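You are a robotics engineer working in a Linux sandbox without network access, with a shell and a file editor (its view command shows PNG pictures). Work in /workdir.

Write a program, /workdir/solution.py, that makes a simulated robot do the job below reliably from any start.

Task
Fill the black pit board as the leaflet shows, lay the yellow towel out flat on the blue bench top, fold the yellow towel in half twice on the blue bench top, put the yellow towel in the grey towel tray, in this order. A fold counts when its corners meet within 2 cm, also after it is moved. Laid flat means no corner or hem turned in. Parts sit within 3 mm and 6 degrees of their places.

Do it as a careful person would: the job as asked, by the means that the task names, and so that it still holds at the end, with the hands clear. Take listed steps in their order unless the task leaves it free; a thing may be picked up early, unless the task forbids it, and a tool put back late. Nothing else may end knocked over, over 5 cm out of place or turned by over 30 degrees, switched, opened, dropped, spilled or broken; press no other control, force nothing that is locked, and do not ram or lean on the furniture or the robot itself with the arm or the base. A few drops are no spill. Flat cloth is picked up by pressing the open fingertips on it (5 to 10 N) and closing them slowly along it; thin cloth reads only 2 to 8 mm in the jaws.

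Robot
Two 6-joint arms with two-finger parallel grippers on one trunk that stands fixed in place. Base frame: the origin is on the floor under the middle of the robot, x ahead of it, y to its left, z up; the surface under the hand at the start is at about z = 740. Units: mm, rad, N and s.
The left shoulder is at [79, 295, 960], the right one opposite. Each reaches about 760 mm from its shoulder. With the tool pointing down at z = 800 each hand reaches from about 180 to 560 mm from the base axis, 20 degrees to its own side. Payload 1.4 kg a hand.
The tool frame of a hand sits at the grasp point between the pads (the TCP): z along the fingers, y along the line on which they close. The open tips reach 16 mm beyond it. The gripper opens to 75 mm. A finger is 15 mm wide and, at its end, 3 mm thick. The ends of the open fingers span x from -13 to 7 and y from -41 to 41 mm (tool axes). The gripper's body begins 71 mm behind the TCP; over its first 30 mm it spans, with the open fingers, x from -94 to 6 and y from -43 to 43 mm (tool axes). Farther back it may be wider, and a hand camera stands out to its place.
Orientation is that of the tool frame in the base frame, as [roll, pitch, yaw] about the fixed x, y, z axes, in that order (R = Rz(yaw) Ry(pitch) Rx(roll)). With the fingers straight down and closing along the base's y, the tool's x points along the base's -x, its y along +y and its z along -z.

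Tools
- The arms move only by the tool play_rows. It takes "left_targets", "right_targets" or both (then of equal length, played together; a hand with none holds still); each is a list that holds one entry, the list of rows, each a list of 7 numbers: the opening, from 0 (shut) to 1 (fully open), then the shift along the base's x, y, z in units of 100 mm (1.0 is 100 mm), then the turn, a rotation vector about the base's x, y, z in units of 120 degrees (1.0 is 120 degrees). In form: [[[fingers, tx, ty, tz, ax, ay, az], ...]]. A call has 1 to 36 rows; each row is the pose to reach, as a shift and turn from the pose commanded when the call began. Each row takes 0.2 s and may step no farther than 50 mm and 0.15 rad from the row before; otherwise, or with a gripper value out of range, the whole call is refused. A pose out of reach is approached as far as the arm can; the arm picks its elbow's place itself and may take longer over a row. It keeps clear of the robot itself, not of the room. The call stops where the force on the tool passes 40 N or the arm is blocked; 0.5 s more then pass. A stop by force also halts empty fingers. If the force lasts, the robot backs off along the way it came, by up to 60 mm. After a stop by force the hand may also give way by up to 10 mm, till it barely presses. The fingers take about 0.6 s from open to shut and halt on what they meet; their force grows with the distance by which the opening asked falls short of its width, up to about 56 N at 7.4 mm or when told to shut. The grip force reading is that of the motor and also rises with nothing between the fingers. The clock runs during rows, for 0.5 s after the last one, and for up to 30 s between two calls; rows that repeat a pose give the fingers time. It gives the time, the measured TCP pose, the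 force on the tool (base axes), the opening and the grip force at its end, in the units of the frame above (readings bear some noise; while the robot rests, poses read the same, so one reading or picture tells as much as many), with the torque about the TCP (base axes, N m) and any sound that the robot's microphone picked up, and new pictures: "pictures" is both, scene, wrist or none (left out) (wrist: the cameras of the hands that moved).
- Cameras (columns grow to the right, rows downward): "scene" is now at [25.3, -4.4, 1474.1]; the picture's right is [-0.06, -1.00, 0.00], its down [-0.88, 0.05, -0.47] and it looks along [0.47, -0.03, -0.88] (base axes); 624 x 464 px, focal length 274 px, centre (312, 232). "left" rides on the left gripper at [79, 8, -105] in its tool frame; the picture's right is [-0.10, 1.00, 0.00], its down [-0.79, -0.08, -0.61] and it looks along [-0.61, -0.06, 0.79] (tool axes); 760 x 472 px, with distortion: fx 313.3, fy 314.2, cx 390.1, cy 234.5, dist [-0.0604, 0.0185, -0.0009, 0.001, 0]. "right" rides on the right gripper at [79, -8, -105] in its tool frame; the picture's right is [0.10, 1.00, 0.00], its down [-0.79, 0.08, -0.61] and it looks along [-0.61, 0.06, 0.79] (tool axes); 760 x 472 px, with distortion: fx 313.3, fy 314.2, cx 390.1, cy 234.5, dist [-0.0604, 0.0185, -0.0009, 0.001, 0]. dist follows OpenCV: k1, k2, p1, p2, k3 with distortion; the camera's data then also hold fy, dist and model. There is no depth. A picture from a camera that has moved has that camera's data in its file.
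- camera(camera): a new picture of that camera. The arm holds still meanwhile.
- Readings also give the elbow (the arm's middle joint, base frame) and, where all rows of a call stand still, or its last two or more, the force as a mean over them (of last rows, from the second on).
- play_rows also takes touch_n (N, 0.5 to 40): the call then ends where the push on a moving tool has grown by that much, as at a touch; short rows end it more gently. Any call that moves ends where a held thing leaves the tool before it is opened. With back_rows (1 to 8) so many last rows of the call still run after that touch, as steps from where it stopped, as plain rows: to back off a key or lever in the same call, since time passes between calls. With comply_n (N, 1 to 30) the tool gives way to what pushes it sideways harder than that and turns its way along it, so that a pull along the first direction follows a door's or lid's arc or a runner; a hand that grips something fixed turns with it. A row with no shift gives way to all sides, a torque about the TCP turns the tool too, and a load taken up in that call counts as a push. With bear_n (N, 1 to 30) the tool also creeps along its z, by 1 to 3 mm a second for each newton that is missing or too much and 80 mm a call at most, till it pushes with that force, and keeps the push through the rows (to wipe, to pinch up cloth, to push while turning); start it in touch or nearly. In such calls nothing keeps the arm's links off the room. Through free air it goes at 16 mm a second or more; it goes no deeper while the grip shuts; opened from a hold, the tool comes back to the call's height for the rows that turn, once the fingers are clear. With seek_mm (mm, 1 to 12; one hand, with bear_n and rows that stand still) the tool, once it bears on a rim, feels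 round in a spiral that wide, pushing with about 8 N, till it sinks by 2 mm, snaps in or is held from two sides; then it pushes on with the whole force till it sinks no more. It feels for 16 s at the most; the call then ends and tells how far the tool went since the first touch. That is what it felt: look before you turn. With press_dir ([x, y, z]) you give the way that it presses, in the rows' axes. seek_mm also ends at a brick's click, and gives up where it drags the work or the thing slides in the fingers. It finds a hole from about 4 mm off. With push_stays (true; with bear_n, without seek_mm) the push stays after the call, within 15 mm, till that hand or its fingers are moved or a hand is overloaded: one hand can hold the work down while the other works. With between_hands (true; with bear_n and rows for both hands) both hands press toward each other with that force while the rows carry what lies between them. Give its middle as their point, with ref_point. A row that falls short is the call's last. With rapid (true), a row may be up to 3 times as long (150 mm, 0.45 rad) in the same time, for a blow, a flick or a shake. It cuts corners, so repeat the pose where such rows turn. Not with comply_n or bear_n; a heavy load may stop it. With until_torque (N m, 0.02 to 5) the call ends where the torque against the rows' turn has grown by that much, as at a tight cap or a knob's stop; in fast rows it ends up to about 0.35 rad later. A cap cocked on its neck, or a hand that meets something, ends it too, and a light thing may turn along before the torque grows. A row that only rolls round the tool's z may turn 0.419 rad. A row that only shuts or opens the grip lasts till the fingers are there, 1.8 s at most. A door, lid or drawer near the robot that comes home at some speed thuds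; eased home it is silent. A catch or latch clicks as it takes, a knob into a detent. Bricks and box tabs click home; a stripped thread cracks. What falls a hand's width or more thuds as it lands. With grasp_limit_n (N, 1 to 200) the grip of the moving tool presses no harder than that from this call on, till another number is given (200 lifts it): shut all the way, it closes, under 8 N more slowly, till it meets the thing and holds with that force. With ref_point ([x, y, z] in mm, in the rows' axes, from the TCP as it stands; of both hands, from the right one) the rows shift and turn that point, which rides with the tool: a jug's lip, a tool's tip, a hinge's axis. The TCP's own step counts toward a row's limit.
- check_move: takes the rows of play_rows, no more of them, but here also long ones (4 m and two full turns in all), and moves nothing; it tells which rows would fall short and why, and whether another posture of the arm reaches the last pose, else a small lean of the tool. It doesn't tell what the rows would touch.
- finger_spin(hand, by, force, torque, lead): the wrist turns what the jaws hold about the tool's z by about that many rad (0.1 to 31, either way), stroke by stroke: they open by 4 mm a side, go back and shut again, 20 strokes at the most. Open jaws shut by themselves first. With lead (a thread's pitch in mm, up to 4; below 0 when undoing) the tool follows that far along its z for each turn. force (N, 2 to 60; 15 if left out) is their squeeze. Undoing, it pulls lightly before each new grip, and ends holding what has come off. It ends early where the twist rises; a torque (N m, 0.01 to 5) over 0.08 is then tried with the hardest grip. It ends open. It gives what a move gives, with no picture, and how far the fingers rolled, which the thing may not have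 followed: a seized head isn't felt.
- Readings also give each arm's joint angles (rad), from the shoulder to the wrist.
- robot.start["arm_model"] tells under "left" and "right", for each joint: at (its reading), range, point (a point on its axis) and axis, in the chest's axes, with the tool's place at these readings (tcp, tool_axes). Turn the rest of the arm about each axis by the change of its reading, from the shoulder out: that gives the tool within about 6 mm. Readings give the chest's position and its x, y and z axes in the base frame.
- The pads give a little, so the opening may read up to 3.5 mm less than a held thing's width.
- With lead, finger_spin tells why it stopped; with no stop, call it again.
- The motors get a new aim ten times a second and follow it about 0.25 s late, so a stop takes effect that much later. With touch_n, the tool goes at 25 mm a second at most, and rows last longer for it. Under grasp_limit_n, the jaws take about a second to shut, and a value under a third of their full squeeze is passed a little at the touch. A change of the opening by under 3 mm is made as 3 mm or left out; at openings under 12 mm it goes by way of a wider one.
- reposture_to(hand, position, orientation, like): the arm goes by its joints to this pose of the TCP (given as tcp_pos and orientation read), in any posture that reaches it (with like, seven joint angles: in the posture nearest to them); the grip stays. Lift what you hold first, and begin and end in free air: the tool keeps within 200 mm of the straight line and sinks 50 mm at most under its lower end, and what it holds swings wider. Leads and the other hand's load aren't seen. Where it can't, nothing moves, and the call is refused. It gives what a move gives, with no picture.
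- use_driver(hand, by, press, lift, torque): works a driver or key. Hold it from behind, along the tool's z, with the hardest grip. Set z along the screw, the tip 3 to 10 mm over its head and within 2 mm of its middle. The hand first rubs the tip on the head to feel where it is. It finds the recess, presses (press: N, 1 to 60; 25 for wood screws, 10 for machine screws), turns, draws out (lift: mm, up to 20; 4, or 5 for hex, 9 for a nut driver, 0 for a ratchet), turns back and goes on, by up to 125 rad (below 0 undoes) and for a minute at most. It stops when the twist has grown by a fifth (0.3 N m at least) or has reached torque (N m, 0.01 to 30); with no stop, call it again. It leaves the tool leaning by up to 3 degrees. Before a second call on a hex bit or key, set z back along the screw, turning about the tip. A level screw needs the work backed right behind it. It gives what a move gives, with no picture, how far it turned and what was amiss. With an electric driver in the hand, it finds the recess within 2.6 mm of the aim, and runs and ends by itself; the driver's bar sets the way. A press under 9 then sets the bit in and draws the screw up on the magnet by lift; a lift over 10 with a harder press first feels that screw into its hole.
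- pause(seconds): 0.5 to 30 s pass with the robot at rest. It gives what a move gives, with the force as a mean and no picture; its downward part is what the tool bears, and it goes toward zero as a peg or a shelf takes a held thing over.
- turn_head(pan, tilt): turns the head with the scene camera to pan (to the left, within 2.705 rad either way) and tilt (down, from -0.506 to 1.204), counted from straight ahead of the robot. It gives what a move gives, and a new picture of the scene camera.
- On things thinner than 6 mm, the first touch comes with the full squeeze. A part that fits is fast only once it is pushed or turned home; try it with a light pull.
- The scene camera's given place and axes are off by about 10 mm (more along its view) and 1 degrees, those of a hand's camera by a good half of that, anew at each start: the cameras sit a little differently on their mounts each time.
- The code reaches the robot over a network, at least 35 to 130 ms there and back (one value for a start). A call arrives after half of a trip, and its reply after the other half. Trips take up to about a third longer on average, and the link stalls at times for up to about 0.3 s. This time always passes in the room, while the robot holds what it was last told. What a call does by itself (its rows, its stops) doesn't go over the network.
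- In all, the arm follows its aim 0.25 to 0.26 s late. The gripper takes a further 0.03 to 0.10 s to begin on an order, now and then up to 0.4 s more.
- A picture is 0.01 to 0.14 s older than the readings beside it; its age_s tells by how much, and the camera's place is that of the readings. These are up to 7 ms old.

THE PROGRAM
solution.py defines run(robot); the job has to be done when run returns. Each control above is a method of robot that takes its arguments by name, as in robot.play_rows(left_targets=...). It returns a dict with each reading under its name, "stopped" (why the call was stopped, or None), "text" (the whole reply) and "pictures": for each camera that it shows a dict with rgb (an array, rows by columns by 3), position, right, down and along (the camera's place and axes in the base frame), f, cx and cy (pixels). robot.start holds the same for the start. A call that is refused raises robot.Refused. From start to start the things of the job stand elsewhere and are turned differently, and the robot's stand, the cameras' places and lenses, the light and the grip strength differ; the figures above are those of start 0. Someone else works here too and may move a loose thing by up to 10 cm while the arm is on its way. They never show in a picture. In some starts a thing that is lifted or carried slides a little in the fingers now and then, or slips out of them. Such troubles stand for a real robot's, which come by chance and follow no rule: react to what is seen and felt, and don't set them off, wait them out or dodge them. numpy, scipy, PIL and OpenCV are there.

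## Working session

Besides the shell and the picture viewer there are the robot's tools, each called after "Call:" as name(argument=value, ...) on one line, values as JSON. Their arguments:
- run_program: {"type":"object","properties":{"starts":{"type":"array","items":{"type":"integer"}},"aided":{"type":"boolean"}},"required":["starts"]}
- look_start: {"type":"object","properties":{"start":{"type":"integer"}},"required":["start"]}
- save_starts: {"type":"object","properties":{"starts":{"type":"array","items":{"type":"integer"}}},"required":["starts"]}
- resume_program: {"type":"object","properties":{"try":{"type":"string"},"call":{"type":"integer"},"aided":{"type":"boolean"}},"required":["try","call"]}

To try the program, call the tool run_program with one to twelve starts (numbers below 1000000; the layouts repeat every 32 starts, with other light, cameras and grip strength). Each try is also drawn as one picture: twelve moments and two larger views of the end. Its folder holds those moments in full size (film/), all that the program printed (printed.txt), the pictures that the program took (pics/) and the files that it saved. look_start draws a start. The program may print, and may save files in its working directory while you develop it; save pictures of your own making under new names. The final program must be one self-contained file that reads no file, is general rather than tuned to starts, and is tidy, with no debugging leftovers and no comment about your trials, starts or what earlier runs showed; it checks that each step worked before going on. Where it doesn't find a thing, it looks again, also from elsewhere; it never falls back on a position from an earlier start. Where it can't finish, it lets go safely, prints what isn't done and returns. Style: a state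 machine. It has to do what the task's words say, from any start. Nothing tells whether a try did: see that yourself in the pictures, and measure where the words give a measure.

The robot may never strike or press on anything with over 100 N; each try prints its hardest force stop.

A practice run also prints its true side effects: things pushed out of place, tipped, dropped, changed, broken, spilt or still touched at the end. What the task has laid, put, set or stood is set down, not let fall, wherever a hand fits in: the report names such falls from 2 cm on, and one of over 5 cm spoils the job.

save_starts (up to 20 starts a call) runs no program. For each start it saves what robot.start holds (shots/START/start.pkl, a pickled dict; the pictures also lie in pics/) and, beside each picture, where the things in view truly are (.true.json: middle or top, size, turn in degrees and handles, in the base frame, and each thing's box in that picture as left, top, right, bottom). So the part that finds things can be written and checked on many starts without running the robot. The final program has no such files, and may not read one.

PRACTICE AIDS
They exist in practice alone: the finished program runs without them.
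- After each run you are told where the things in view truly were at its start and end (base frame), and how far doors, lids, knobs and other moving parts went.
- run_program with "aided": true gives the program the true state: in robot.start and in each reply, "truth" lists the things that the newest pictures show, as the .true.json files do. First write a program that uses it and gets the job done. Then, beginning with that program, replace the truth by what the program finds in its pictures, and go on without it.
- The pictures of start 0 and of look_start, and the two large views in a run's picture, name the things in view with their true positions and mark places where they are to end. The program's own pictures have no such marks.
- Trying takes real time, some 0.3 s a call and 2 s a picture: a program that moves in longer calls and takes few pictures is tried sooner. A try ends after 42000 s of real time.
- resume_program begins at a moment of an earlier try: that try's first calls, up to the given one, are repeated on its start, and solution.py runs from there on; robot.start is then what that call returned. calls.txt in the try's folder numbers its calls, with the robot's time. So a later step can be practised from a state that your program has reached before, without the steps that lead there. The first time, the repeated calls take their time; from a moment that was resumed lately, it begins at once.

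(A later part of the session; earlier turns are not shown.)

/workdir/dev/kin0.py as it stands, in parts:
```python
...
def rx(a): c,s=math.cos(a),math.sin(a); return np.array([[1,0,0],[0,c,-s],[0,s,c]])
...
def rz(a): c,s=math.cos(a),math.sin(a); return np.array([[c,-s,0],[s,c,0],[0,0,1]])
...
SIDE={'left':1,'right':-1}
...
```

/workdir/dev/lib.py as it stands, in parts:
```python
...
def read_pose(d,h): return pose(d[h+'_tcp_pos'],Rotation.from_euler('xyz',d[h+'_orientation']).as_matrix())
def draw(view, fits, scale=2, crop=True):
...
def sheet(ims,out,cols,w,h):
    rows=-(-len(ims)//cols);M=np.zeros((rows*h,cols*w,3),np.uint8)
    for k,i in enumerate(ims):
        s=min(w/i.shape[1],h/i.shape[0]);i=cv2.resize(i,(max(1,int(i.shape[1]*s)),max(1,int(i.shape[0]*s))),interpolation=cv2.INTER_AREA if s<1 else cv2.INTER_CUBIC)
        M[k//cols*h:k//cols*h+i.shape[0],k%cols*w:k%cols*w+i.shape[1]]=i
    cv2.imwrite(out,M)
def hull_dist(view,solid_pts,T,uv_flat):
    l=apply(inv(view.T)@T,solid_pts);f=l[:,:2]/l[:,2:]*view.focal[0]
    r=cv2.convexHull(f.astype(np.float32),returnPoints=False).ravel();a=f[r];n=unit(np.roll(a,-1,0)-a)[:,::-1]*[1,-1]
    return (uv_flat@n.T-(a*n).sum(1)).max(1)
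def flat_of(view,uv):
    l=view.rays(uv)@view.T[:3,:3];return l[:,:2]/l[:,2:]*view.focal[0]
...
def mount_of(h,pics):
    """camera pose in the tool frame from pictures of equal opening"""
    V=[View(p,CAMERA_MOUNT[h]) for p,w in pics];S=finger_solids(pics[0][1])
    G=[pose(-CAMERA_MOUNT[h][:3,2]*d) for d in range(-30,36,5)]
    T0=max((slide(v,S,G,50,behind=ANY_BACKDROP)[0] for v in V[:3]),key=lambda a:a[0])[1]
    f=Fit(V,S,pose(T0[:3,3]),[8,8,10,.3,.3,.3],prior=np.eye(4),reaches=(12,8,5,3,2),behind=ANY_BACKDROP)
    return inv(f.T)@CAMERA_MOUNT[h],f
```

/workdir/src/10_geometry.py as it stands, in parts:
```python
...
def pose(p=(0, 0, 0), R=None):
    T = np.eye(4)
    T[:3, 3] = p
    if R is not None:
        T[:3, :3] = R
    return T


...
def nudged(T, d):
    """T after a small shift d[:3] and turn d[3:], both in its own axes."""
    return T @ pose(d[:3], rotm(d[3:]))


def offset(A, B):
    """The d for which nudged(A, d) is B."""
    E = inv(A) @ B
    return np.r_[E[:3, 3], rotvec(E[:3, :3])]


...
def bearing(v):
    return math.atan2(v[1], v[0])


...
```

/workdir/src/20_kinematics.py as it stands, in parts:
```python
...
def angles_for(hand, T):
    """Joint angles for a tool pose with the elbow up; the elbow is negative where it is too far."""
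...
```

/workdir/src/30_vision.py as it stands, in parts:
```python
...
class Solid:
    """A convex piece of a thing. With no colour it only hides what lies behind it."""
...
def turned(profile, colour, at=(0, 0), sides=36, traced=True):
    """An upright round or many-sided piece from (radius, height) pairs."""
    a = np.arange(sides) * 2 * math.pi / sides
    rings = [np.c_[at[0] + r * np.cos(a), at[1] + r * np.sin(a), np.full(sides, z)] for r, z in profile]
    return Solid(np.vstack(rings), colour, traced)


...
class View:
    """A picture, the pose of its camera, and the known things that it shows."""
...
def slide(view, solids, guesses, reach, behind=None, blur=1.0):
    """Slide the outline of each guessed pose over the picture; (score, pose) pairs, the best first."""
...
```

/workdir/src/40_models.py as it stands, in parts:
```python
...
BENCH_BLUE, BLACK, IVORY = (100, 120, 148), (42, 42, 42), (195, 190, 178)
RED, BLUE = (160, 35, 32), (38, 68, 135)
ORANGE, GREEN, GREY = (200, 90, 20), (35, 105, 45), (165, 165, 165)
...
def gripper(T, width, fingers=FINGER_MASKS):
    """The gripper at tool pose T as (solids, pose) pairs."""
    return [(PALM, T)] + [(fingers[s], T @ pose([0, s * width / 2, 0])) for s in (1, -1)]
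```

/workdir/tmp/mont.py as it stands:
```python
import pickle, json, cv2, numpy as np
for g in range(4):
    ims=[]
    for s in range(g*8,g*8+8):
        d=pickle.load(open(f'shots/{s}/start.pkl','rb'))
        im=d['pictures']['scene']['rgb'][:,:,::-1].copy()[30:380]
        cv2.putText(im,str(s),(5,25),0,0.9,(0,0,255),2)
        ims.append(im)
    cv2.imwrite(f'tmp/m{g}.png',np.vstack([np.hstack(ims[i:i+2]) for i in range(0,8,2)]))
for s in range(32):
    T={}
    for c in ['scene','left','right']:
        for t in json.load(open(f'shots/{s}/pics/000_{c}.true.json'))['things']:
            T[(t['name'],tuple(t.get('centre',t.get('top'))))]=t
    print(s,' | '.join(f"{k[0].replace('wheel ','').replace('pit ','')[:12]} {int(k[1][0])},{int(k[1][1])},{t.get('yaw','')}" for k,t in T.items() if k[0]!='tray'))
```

```bash
cd /workdir; cat dev/mont.py; python dev/mont.py tmp/a.png 3 0.7 runs/004_start1/pics/00[3-9]_left.png runs/004_start1/pics/01*_left.png runs/004_start1/pics/01*_right.png; python - <<'E'
import pickle
L=pickle.load(open('runs/004_start1/log.pkl','rb'))
for k,(c,d) in enumerate(L): print(k,d['time'],list(d.get('pictures',{})),d['left_tcp_pos'],d['right_tcp_pos'],[t['name'][:9] for t in d.get('truth',[])][:0])
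E
```

```text
import sys, cv2, numpy as np
# usage: mont.py out cols scale files...   (wrist pictures are turned upright)
out,cols,sc=sys.argv[1],int(sys.argv[2]),float(sys.argv[3]); ims=[]
for f in sys.argv[4:]:
    im=cv2.imread(f)
    if im.shape[:2]==(472,760): im=im[::-1,::-1].copy()
    im=cv2.resize(im,None,fx=sc,fy=sc,interpolation=cv2.INTER_CUBIC if sc>1 else cv2.INTER_AREA)
    cv2.putText(im,f.split('/')[-1][:-4],(4,16),0,0.55,(0,255,255),1); ims.append(im)
H=max(i.shape[0] for i in ims);W=max(i.shape[1] for i in ims)
rows=-(-len(ims)//cols);M=np.zeros((rows*H,cols*W,3),np.uint8)
for k,i in enumerate(ims): M[k//cols*H:k//cols*H+i.shape[0],k%cols*W:k%cols*W+i.shape[1]]=i
cv2.imwrite(out,M)
0 3.3 [] [218.7, 508.2, 961.6] [249.7, -448.4, 949.6] []
1 6.1 ['scene', 'left'] [559.2, 401.0, 930.2] [249.5, -448.7, 949.6] []
2 7.7 ['left'] [640.4, 481.2, 962.9] [249.5, -448.7, 949.6] []
3 9.5 ['left'] [640.4, 328.9, 956.6] [249.6, -448.7, 949.6] []
4 11.5 ['left'] [660.5, 480.8, 903.4] [249.6, -448.7, 949.6] []
5 13.1 ['left'] [660.8, 358.9, 897.3] [249.6, -448.8, 949.7] []
6 15.7 ['left'] [530.8, 340.7, 851.4] [249.6, -448.8, 949.7] []
7 17.3 ['left'] [590.7, 341.1, 840.7] [249.6, -448.8, 949.7] []
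8 19.5 ['left'] [400.9, 369.7, 896.7] [249.7, -448.8, 949.7] []
9 21.1 ['left'] [370.9, 360.8, 802.9] [249.7, -448.8, 949.7] []
10 22.7 ['left'] [400.5, 248.8, 821.4] [249.5, -449.1, 949.6] []
11 25.6 ['right'] [400.5, 248.8, 821.4] [398.9, -211.0, 800.8] []
12 27.4 ['right'] [400.6, 248.8, 821.4] [349.4, -68.8, 800.9] []
13 30.6 [] [400.7, 248.8, 821.4] [379.0, -50.3, 897.4] []
14 32.2 [] [379.8, 199.6, 896.7] [379.0, -50.3, 897.5] []
15 33.6 ['scene', 'right'] [379.8, 199.6, 896.7] [379.8, -20.9, 898.6] []
```

View /workdir/tmp/a.png

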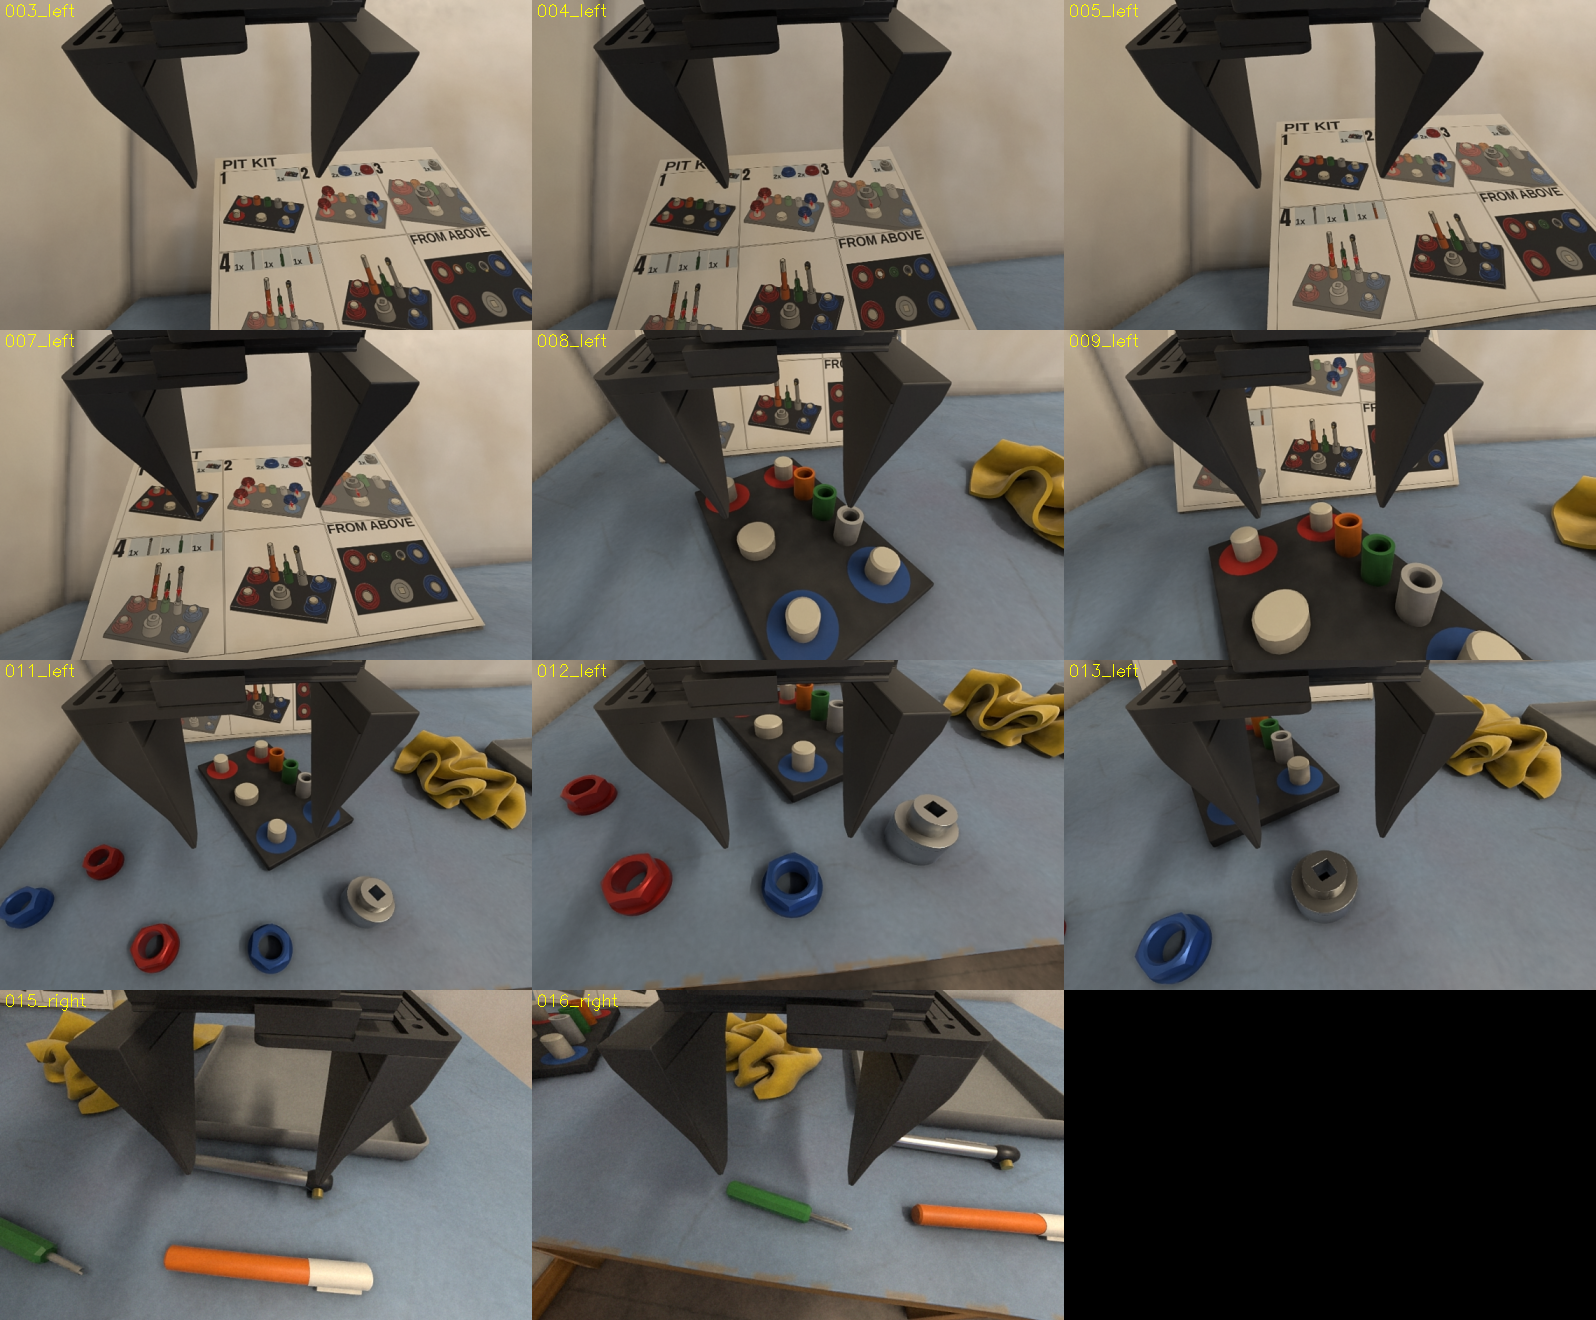

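```bash
cd /workdir; python - <<'E'
import cv2,numpy as np
def c(f,x0,y0,x1,y1,s):
    im=cv2.imread(f'runs/004_start1/pics/{f}.png')[::-1,::-1]
    return cv2.resize(im[y0:y1,x0:x1],None,fx=s,fy=s,interpolation=cv2.INTER_CUBIC)
A=[c('012_left',90,265,210,375,3.3),c('012_left',315,265,435,375,3.3),c('012_left',490,185,610,295,3.3),c('013_left',315,265,435,375,3.3)]
B=[c('015_right',225,350,545,445,2.47),c('015_right',260,220,500,315,2.47*95/95)]
C=[c('016_right',265,260,475,355,2.47),c('016_right',510,195,720,290,2.47),c('015_right',0,320,140,415,2.47)]
D=[c('009_left',180,235,620,472,2.2)]
rows=[np.hstack(r) for r in (A,B,C,D)];W=max(r.shape[1] for r in rows)
cv2.imwrite('tmp/a.png',np.vstack([np.pad(r,((0,0),(0,W-r.shape[1]),(0,0))) for r in rows]))
E
```

```text
(no output)
```

View /workdir/tmp/a.png

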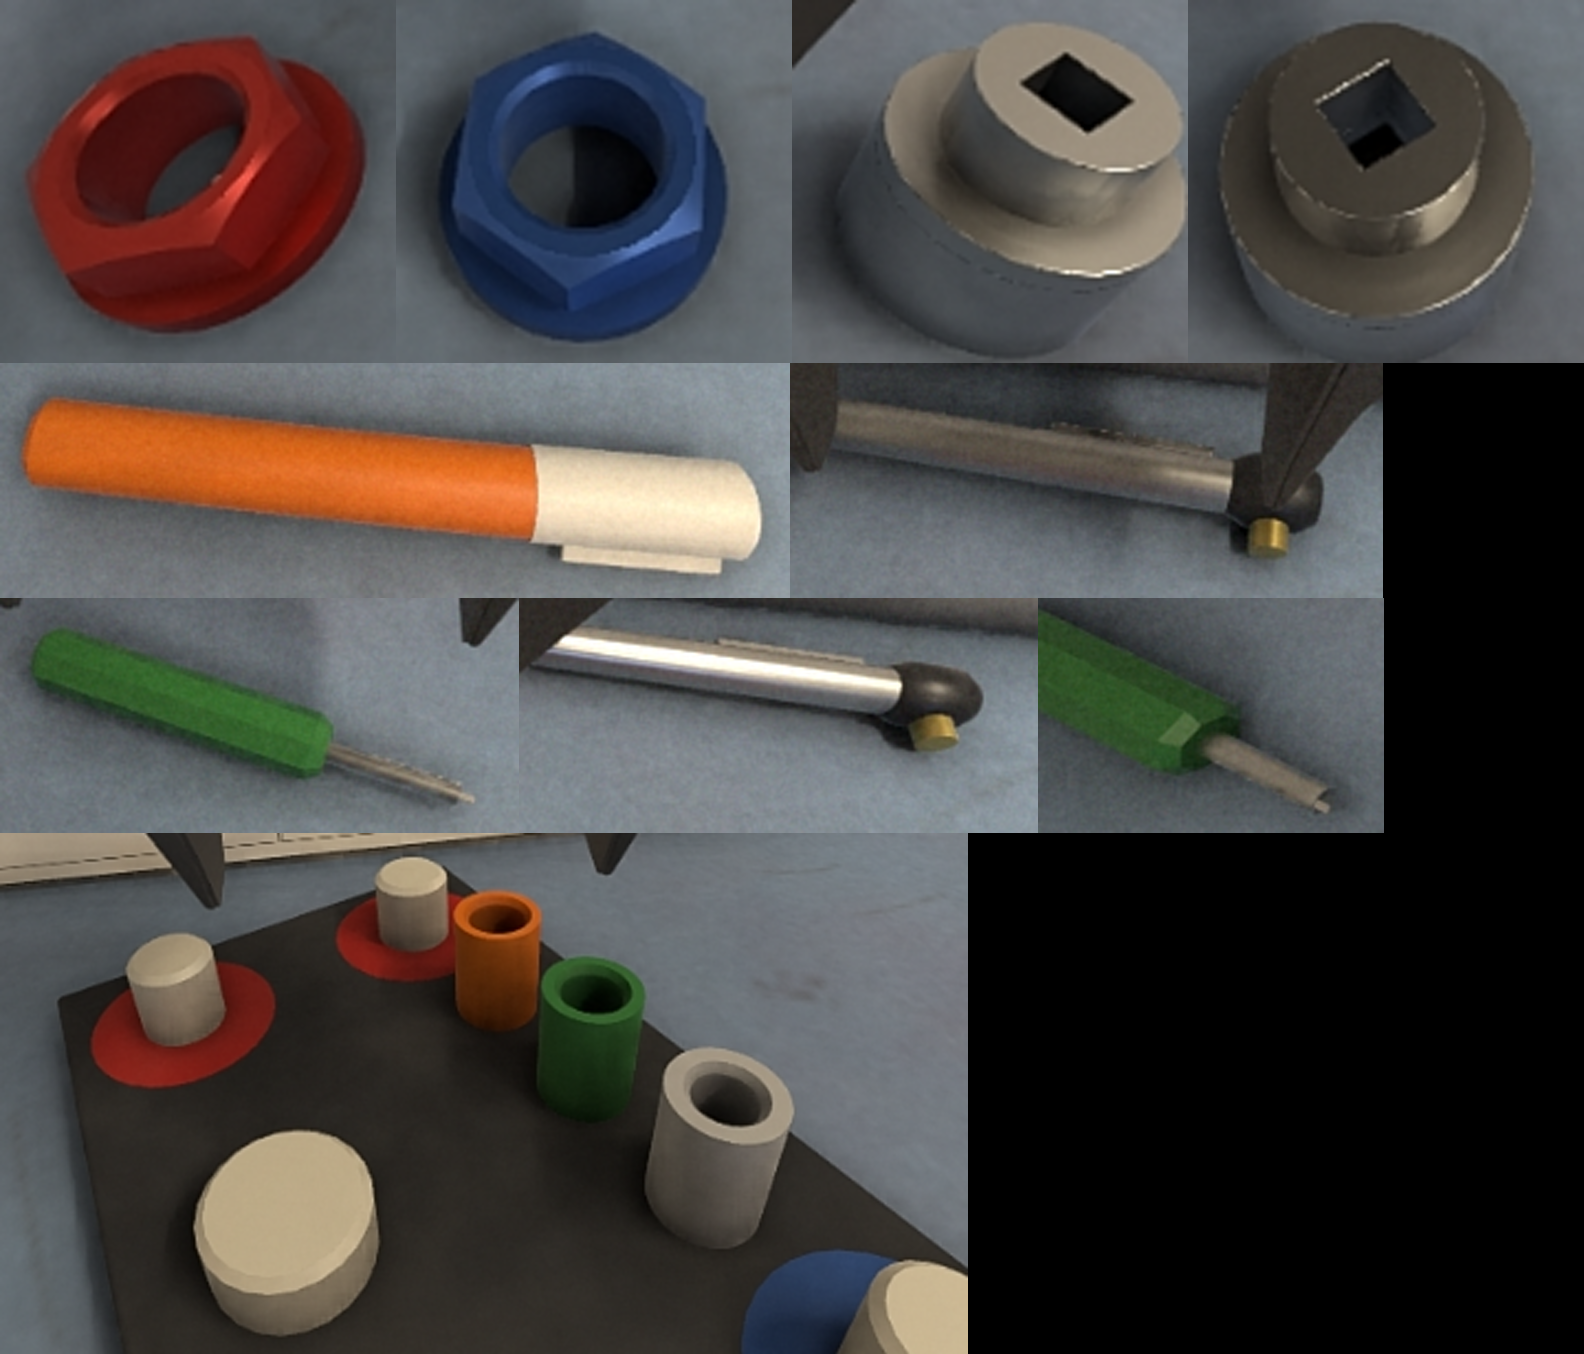

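```bash
cd /workdir; cat >> src/40_models.py <<'E'
PLATE, PEG_TOP, WIDE_PEG_TOP, TUBE_TOP = 12.0, 36.5, 28.5, 44.0
STEEL, WHITE, BRASS = (150, 140, 128), (225, 212, 195), (150, 120, 40)


def board_solids():
    rims = ((0.75, 0), (0, 2), (0, 10), (1.5, PLATE))
    plate = [[i * (118 - b), j * (74 - b), z] for b, z in rims for i in (-1, 1) for j in (-1, 1)]
    solids = [Solid(plate, BLACK), turned([(17.8, PLATE), (17.8, 26), (15.3, WIDE_PEG_TOP)], IVORY, (0, -38))]
    for x, colour in ((-84, RED), (84, BLUE)):
        for y in (-40, 40):
            solids.append(turned([(27, PLATE), (27, PLATE + 0.2)], colour, (x, y)))
            solids.append(turned([(12, PLATE), (12, 34), (9.5, PEG_TOP)], IVORY, (x, y)))
    tubes = ((-38, ORANGE), (0, GREEN), (38, GREY))
    return solids + [turned([(12, PLATE), (12, TUBE_TOP)], colour, (x, 42)) for x, colour in tubes]


BOARD = board_solids()
E
cat > tmp/parts.py <<'E'
exec(open('dev/lib.py').read())
L=pickle.load(open('runs/004_start1/log.pkl','rb'))
TR={}
for _,d in L:
    for t in d.get('truth',[]):
        TR[(t['name'],tuple(np.round(np.array(t.get('centre',[0]))/20)))]=t
for t in TR.values(): print({k:v for k,v in t.items() if k not in('box','corners','own_corners')})
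b=[t for t in TR.values() if t['name']=='black pit board'][0];B=pose([*b['centre'][:2],740],rz(rad(b['yaw'])))
V={}
for h in SIDE:
    ds=[(k,d) for k,(_,d) in enumerate(L) if h in d.get('pictures',{})]
    M,f=mount_of(h,[(d['pictures'][h],75.) for _,d in ds[:6]]);print(h,f.share,M[:3,3])
    for k,d in ds:
        T=read_pose(d,h);v=View(d['pictures'][h],T@M,gripper(T,75))
        r=slide(v,BOARD,[B@pose([0,0,dz],rz(rad(a))) for a in(-5,0,5) for dz in (-12,0,12)],60,BENCH_BLUE)
        if r:
            f=Fit([v],BOARD,r[0][1],[30,30,30,5,5,5],reaches=(10,6,4,3,2),behind=BENCH_BLUE);print(k,f.share,f.count,offset(B,f.T)*[1,1,1,57,57,57])
            if f.share>.7: T=B@inv(f.T)@T
        V[k]=(d['pictures'][h],T,M)
pickle.dump((V,TR),open('tmp/parts.pkl','wb'))
E
python tmp/parts.py
```

```text
{'name': 'black pit board', 'centre': [580.0, 337.0, 763.0], 'size': [236.0, 148.0, 46.0], 'yaw': -154.0, 'tilt': 0, 'foot_top_z': [740.0, 786.0]}
{'name': 'red wheel nut', 'centre': [366.0, 477.0, 750.0], 'size': [46.0, 46.0, 20.0], 'yaw': 8.0, 'tilt': 0, 'foot_top_z': [740.0, 760.0]}
{'name': 'red wheel nut', 'centre': [472.0, 564.0, 750.0], 'size': [46.0, 46.0, 20.0], 'yaw': -87.0, 'tilt': 0, 'foot_top_z': [740.0, 760.0]}
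{'name': 'blue wheel nut', 'centre': [356.0, 359.0, 750.0], 'size': [46.0, 46.0, 20.0], 'yaw': 19.0, 'tilt': 0, 'foot_top_z': [740.0, 760.0]}
{'name': 'blue wheel nut', 'centre': [420.0, 636.0, 750.0], 'size': [46.0, 46.0, 20.0], 'yaw': 39.0, 'tilt': 0, 'foot_top_z': [740.0, 760.0]}
{'name': 'wheel nut socket', 'centre': [389.0, 247.0, 761.0], 'size': [50.0, 51.0, 42.0], 'yaw': 28.0, 'tilt': 0, 'foot_top_z': [740.0, 782.0]}
{'name': 'orange paint marker', 'centre': [355.0, -227.0, 747.0], 'size': [16.0, 18.0, 126.0], 'yaw': 2.0, 'tilt': 90, 'foot_top_z': [735.0, 759.0]}
{'name': 'green valve tool', 'centre': [347.0, -69.0, 746.0], 'size': [13.0, 13.0, 92.0], 'yaw': 160.0, 'tilt': 90, 'foot_top_z': [740.0, 753.0]}
{'name': 'tyre pressure tester', 'centre': [425.0, -207.0, 747.0], 'size': [17.0, 23.0, 128.0], 'yaw': -9.0, 'tilt': 89, 'foot_top_z': [735.0, 759.0]}
{'name': 'yellow towel', 'centre': [589.0, -4.0, 759.0], 'top_z': 797.0, 'lies_open': 0.38}
{'name': 'tray', 'top': [567.0, -243.0, 744.0], 'size': [220.0, 210.0], 'yaw': -89.0}
{'name': 'grey towel tray', 'centre': [567.0, -243.0, 752.0], 'size': [226.0, 216.0, 25.0], 'yaw': -89.0, 'tilt': 0, 'foot_top_z': [740.0, 765.0]}
{'name': 'blue bench top', 'top': [648.0, 80.0, 740.0], 'size': [1280.0, 680.0], 'yaw': -90.0}
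{'name': 'leaflet', 'centre': [851.0, 331.0, 873.0], 'size': [420.0, 193.0, 265.0], 'yaw': -87.0, 'tilt': 0, 'foot_top_z': [740.0, 1005.0]}
left 0.9519427402862985 [ 82.39   5.67 -97.24]
1 0.9576271186440678 113 [-5.08 -0.76  5.04 -0.19  1.44 -0.51]
4 0.1206896551724138 7 [ 9.81 11.75 32.17  7.38 -0.    1.18]
6 0.9240331491712708 669 [-1.93  1.49  2.91  0.56  0.68 -0.5 ]
7 0.9815436241610739 585 [-2.84  0.95  3.72  0.51  0.86 -0.63]
8 0.9301587301587302 293 [-0.68  0.46  3.73  0.41  0.44 -0.24]
9 0.9382716049382716 76 [ 0.87  1.97  4.    0.43  0.66 -0.52]
10 0.9941520467836257 170 [ 0.23  3.16  1.71  0.73  0.24 -0.35]
right 0.9333333333333333 [ 73.04 -10.19 -95.29]
12 0.9642857142857143 54 [ 3.12 17.27  7.65 -1.35 -0.85 -1.59]
15 0.9375 225 [ 3.25 -6.23  4.67 -2.64 -1.35  0.04]
```

```bash
cd /workdir; cat > tmp/parts2.py <<'E'
exec(open('dev/lib.py').read())
from scipy.optimize._numdiff import approx_derivative
V,TR=pickle.load(open('tmp/parts.pkl','rb'))
def ring(prof,n=36,at=(0,0),ph=0):
    a=np.arange(n)*2*np.pi/n+ph;return np.vstack([np.c_[at[0]+r*np.cos(a),at[1]+r*np.sin(a),np.full(n,z)] for r,z in prof])
def box(xs,ys,zs): return np.array(list(itertools.product(xs,ys,zs)),float)
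def nut(c):
    return dict(hf=4,R=20.8,zc=17.5,rt=17.5),lambda p:[(ring([(23,0),(23,p['hf'])]),c),(np.vstack([ring([(p['R'],p['hf']),(p['R'],p['zc'])],6),ring([(p['rt'],20)])]),c)]
sock=dict(r=25,hb=28,rn=16,sq=9),lambda p:[(ring([(p['r'],0),(p['r'],p['hb']-.3)]),(80,85,95)),(ring([(p['r'],p['hb']-.3),(p['r'],p['hb'])]),STEEL),(ring([(p['rn'],p['hb']),(p['rn'],42)]),STEEL),(ring([(p['sq'],42),(p['sq'],42.2)],4,ph=np.pi/4),(20,20,20))]
mark=dict(r=7.5,zc=90,rc=8,c0=95,c1=120,cy=10),lambda p:[(ring([(p['r']-1,0),(p['r'],1.5),(p['r'],p['zc'])],24),ORANGE),(ring([(p['rc'],p['zc']),(p['rc'],124),(p['rc']-1.5,126)],24),WHITE),(box((-1.5,1.5),(-p['cy'],-6),(p['c0'],p['c1'])),WHITE)]
valve=dict(r=6.5,zc=62,rs=2.2),lambda p:[(ring([(p['r']-1.5,0),(p['r'],2),(p['r'],p['zc']-3),(p['r']-2,p['zc'])],8,ph=np.pi/8),GREEN),(ring([(p['rs'],p['zc']),(p['rs'],91)],12),STEEL)]
test=dict(r=6,z0=108,rh=8.5,zh=116,nz=117,ny=14,nr=3.8),lambda p:[(ring([(p['r'],0),(p['r'],p['z0'])],24),STEEL),(ring([(p['r']+.5,p['z0']),(p['rh'],p['zh']-3),(p['rh'],p['zh']+3),(5,126.5),(2,128)],24),BLACK),(ring([(p['nr'],7),(p['nr'],p['ny'])],12)@rx(np.pi/2).T+[0,0,p['nz']],BRASS)]
ims=[]
for name,(P,fn),ks,Ln in [('red wheel nut',nut(RED),(8,9,10),0),('blue wheel nut',nut(BLUE),(8,9,10),0),('wheel nut socket',sock,(8,9,10,15),0),('orange paint marker',mark,(11,12),126),('green valve tool',valve,(11,12),92),('tyre pressure tester',test,(11,12),128)]:
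    data=[];S=[Solid(*x) for x in fn(P)]
    for t in TR.values():
        if t['name']!=name: continue
        for k in ks:
            pic,T,M=V[k];v=View(pic,T@M,gripper(T,75))
            if Ln:
                G=[pose(t['centre'],rz(rad(t['yaw']+a+b))@rx(np.pi/2)@rz(-np.pi/2))@pose([0,0,-Ln/2]) for a in (0,180) for b in (-4,0,4)];sp=[20,20,20,3,3,20]
            else:
                G=[pose([*t['centre'][:2],740],rz(rad(t['yaw']+a))) for a in range(0,90 if 'sock' in name else 60,10)];sp=[10,10,1,.3,.3,20]
            r=slide(v,S,G,40,BENCH_BLUE)
            if not r: continue
            f=Fit([v],S,r[0][1],sp,reaches=(8,5,3,2),behind=BENCH_BLUE)
            if f.share>.45 and f.count>20: data.append(dict(v=v,T=f.T,T0=f.T,sp=sp,t=t))
    keys=list(P)
    for it in range(3):
        S=[Solid(*x) for x in fn(P)];obs=[]
        for e in data:
            e['f']=f=Fit([e['v']],S,e['T'],e['sp'],prior=e['T0'],reaches=(4,3,2),behind=BENCH_BLUE);e['T']=f.T
            v,o,uv,cl=f.edges[0];fl=flat_of(v,uv);obs.append([fl[(o.owner==id(x))&(cl>0)] for x in S])
        n=len(keys)
        def res(x):
            X=fn(dict(zip(keys,x[:n])));r=[hull_dist(e['v'],p,nudged(e['T'],d),f) for e,fl,d in zip(data,obs,x[n:].reshape(-1,6)) for (p,_),f in zip(X,fl) if len(f)]
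            e=np.concatenate(r);return np.r_[np.sign(e)*np.sqrt(.49*np.log1p(e*e/.49)),(x[n:].reshape(-1,6)/(np.array(data[0]['sp'])*[1,1,1,.017,.017,.017])).ravel(),(x[:n]-x0[:n])/3]
        x0=np.r_[list(P.values()),np.zeros(6*len(data))]
        r=least_squares(res,x0,jac=lambda x:approx_derivative(res,x,method='2-point',abs_step=1e-4),x_scale='jac',max_nfev=10);P=dict(zip(keys,r.x[:n]))
    print(name,{k:round(float(v),2) for k,v in P.items()},[(round(e['f'].share,2),round(np.degrees(bearing(e['T'][:3,2 if Ln else 0]))-e['t']['yaw'])) for e in data])
    ims+=[draw(e['v'],[e['f']],4) for e in data[:3]]
sheet(ims,'tmp/a.png',5,320,220)
E
python tmp/parts2.py
```

```text
red wheel nut {'hf': 5.21, 'R': 20.86, 'zc': 17.38, 'rt': 17.38} [(np.float64(1.0), 31), (np.float64(0.99), 30), (np.float64(1.0), 28), (np.float64(0.97), 28)]
blue wheel nut {'hf': 4.84, 'R': 21.06, 'zc': 17.22, 'rt': 17.58} [(np.float64(0.97), 46), (np.float64(1.0), 30), (np.float64(0.99), 29), (np.float64(1.0), 29)]
wheel nut socket {'r': 24.85, 'hb': 27.21, 'rn': 16.0, 'sq': 8.89} [(np.float64(0.78), 0), (np.float64(0.85), 0), (np.float64(0.81), -1), (np.float64(0.87), 44)]
orange paint marker {'r': 7.3, 'zc': 88.33, 'rc': 7.82, 'c0': 93.01, 'c1': 118.34, 'cy': 10.89} [(np.float64(1.0), -92), (np.float64(0.82), -90)]
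green valve tool {'r': 6.86, 'zc': 62.07, 'rs': 1.58} [(np.float64(0.82), -264), (np.float64(0.85), -262)]
tyre pressure tester {'r': 5.91, 'z0': 107.72, 'rh': 9.22, 'zh': 117.93, 'nz': 116.64, 'ny': 14.15, 'nr': 3.69} [(np.float64(0.73), -88)]
```

View /workdir/tmp/a.png

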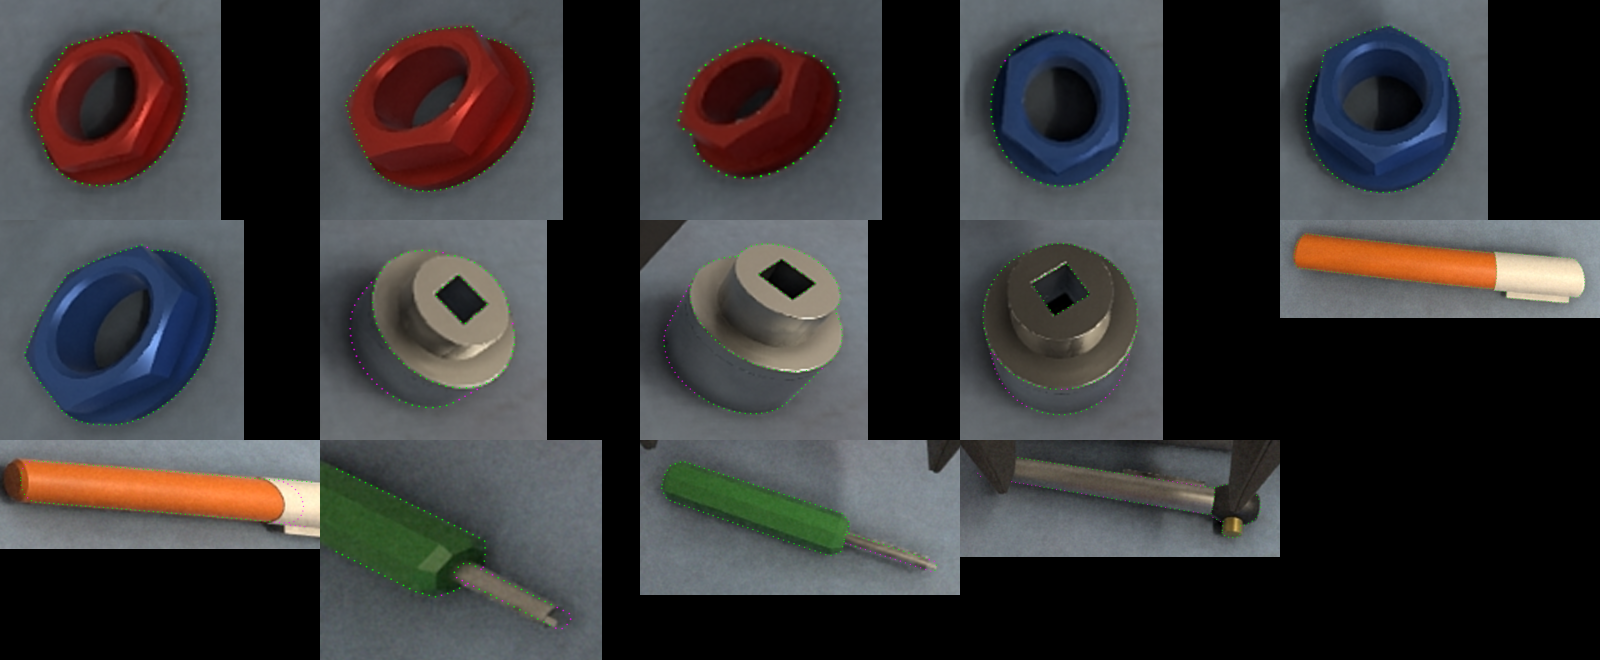

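```bash
cd /workdir; cat > tmp/fr.py <<'E'
exec(open('dev/lib.py').read())
for s in (26,17,2):
    L=pickle.load(open(f'runs/005_start{s}/log.pkl','rb'))
    for h in SIDE:
        R=[];prev=None
        for c,d in L:
            if not c: continue
            a=angles_for(h,pose(*c[h]));r=angles_for(h,read_pose(d,h))
            if prev is not None and norm(a-prev)>.02 and not d['stopped']: R.append((np.degrees(r-a),np.degrees(a-prev),a))
            prev=a
        e,dv,a=map(np.array,zip(*R));sg=np.tanh(dv/1.)
        out=[]
        for j in range(6):
            A=np.c_[sg[:,j],np.ones(len(e))];x=np.linalg.lstsq(A,e[:,j],rcond=None)[0];out.append((*x,np.median(abs(e[:,j]-A@x)),abs(e[:,j]-A@x).max()))
        print(s,h,len(e));print(np.array(out).T)
        if s==17 and h=='right':
            for x,y,z in zip(e,dv,a): print('   ',x,y.round(0),z[2].round(2))
E
python tmp/fr.py
cat > tmp/lay.py <<'E'
exec(open('dev/lib.py').read())
ims=[]
for s in range(32):
    T={}
    for c in ('left','right','scene'):
        for t in json.load(open(f'shots/{s}/pics/000_{c}.true.json'))['things']: T[(t['name'],tuple(t.get('centre',[0])))]=t
    im=np.full((900,1400,3),255,np.uint8);P=lambda p:np.round(np.c_[750-np.array(p)[...,1].ravel(),1000-np.array(p)[...,0].ravel()]).astype(np.int32)
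    def rect(c,sz,yaw,col,th=-1):
        q=P(np.array(c[:2])+np.array([[i*sz[0]/2,j*sz[1]/2] for i,j in((-1,-1),(1,-1),(1,1),(-1,1))])@rz(rad(yaw))[:2,:2].T)
        cv2.fillPoly(im,[q],col) if th<0 else cv2.polylines(im,[q],True,col,th)
    for t in T.values():
        if t['name']=='blue bench top': rect(t['top'],t['size'],t['yaw'],(240,215,190))
    for t in T.values():
        n=t['name']
        if n in('black pit board','grey towel tray','leaflet'): rect(t['centre'],t['size'],t['yaw'],{'b':(0,0,0),'g':(130,130,130),'l':(200,200,200)}[n[0]])
        if 'wheel' in n: cv2.circle(im,tuple(P(t['centre'])[0].tolist()),23,{'r':(0,0,255),'b':(255,0,0),'w':(90,90,90)}[n[0]],-1)
        if n[:3] in('ora','gre','tyr') and 'tray' not in n: rect(t['centre'],(14,t['size'][2]),t['yaw'],(0,140,255))
        if n=='yellow towel': cv2.fillPoly(im,[P(t['corners'])],(0,220,230))
    for y in(300,-300): cv2.circle(im,tuple(P([60,y])[0].tolist()),600,(0,160,0),3)
    cv2.line(im,(0,835),(1400,835),(0,0,0),3);cv2.putText(im,str(s),(1250,100),0,3,(0,0,0),6);ims.append(im)
sheet(ims,'tmp/a.png',6,280,180)
E
python tmp/lay.py
```

```text
26 left 26
[[-0.07 -0.19 -0.16 -0.11 -0.2  -0.13]
 [ 0.01 -0.08  0.08 -0.01  0.06  0.02]
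 [ 0.08  0.26  0.27  0.25  0.09  0.11]
 [ 0.16  0.6   0.78  0.6   0.33  0.29]]
26 right 27
[[-0.07 -0.43 -0.41 -0.24 -0.01 -0.13]
 [-0.05 -0.23  0.42 -0.57  0.16 -0.09]
 [ 0.07  0.1   0.21  0.16  0.16  0.11]
 [ 0.23  0.97  1.62  0.96  0.5   0.2 ]]
17 left 26
[[-0.16 -0.28 -0.19 -0.14 -0.15 -0.2 ]
 [ 0.01 -0.05  0.15 -0.17  0.05  0.06]
 [ 0.08  0.19  0.3   0.22  0.08  0.09]
 [ 0.23  0.87  0.81  0.53  0.48  0.28]]
17 right 27
[[-0.13 -0.53 -0.53 -0.31 -0.12 -0.19]
 [ 0.08  0.18 -0.73  0.24  0.11  0.3 ]
 [ 0.03  0.29  0.51  0.27  0.06  0.07]
 [ 0.2   1.68  2.42  1.66  0.33  0.32]]
    [-0.25 -0.03 -0.37  0.1  -0.22  0.35] [ 94.  12.  -2. -10.   0.  34.] 1.67
    [-0.04 -0.06 -0.46  0.37  0.2   0.49] [ 16.   6.   1. -36.  -4. -21.] 1.68
    [ 0.27 -0.29 -0.07 -0.29  0.38  0.7 ] [ -2.  11. -24.  17.  -4. -45.] 1.25
    [-0.06 -0.   -0.39  0.29  0.11  0.27] [  1.  10.  -4. -12.  -0.  31.] 1.18
    [-0.03 -0.32 -0.15 -0.09  0.1   0.12] [  5.  11. -21.  22.  17.  72.] 0.81
    [-0.07  0.6  -1.55  0.87  0.04  0.26] [  0.  -4.  -3.   9.  -3. -15.] 0.76
    [-0.02  1.42 -2.59  1.49 -0.04  0.55] [  4.  -4.  17. -21.  13. -11.] 1.07
    [ 0.26 -0.16 -0.75 -0.03  0.43  0.54] [ -9.  -2.  -8.  14. -23. -20.] 0.93
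    [-0.04  0.11 -0.88  0.54 -0.11 -0.09] [11.  8. -7. -5. 27. 12.] 0.81
    [ 0.21  1.13 -1.68  1.06  0.22  0.22] [ -3.  -5.  11.  -3. -10.   4.] 1.0
    [ 0.22 -0.92  0.03 -0.82  0.34  0.55] [ -22.   10.  -22.   23.  -44. -105.] 0.61
    [-0.04  0.81 -1.88  0.21 -0.3  -0.02] [  9. -17.  38. -34.  15.  60.] 1.27
    [-0.06 -0.06 -0.37  0.12  0.05  0.05] [13. -0. -3.  1. 33. 60.] 1.22
    [ 0.23  0.61 -0.76  0.29  0.25  0.17] [-12. -14.  19.  -9. -29. -75.] 1.55
    [-0.08  0.34 -0.23  0.05 -0.   -0.05] [ 6. -0. -2.  4. 13. 47.] 1.52
    [-0.08 -0.33  0.17 -0.07 -0.04  0.53] [  3.   8.  -6.  -1.   5. -19.] 1.41
    [ 0.07 -0.02 -0.85  0.37  0.23  0.15] [ -9.   1.  -2.   3. -18.   0.] 1.38
    [ 0.21 -0.12 -0.39  0.    0.26  0.5 ] [-11.   1.   3.   2. -17. -67.] 1.42
    [-0.06 -2.02  2.22 -1.73 -0.06  0.26] [  4.  16. -40.  31.   2.   0.] 0.73
    [ 0.03  0.3  -1.07  0.76  0.1   0.16] [ 12.   0.  12. -20.  22.  58.] 0.94
    [-0.06  0.67 -2.09  0.87  0.11 -0.04] [  3. -28.  33. -10.   6.  20.] 1.52
    [ 0.15  0.62 -1.1   0.8   0.09  0.12] [ -2.  25. -35.  18.  -2.  12.] 0.9
    [ 0.14  0.82 -1.13  0.62  0.3   0.57] [  6. -25.  33. -18.  10. -23.] 1.47
    [ 0.13 -0.44  0.31 -0.45  0.26  0.5 ] [-20.  18. -16.   8. -38. -47.] 1.19
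    [ 0.01  0.89 -0.91  0.47 -0.05  0.24] [ 17. -17.  23. -13.  34.  36.] 1.58
    [ 0.4   0.24 -0.51  0.2   0.22  0.08] [-35. -26.  20.  34.  -6.  24.] 1.94
    [ 0.19 -0.76  0.51  0.22  0.2   0.5 ] [-79.   6. -13.   8.   0. -19.] 1.71
2 left 26
[[-0.09 -0.36 -0.3  -0.2  -0.1  -0.16]
 [ 0.   -0.04  0.25 -0.23  0.06  0.06]
 [ 0.1   0.15  0.33  0.2   0.13  0.06]
 [ 0.33  0.55  0.92  0.66  0.32  0.33]]
2 right 27
[[-0.07 -0.29 -0.31 -0.19 -0.06 -0.11]
 [-0.16 -0.07  0.14 -0.28 -0.03 -0.09]
 [ 0.06  0.23  0.35  0.16  0.07  0.11]
 [ 0.21  1.7   3.36  1.54  0.31  0.34]]
```

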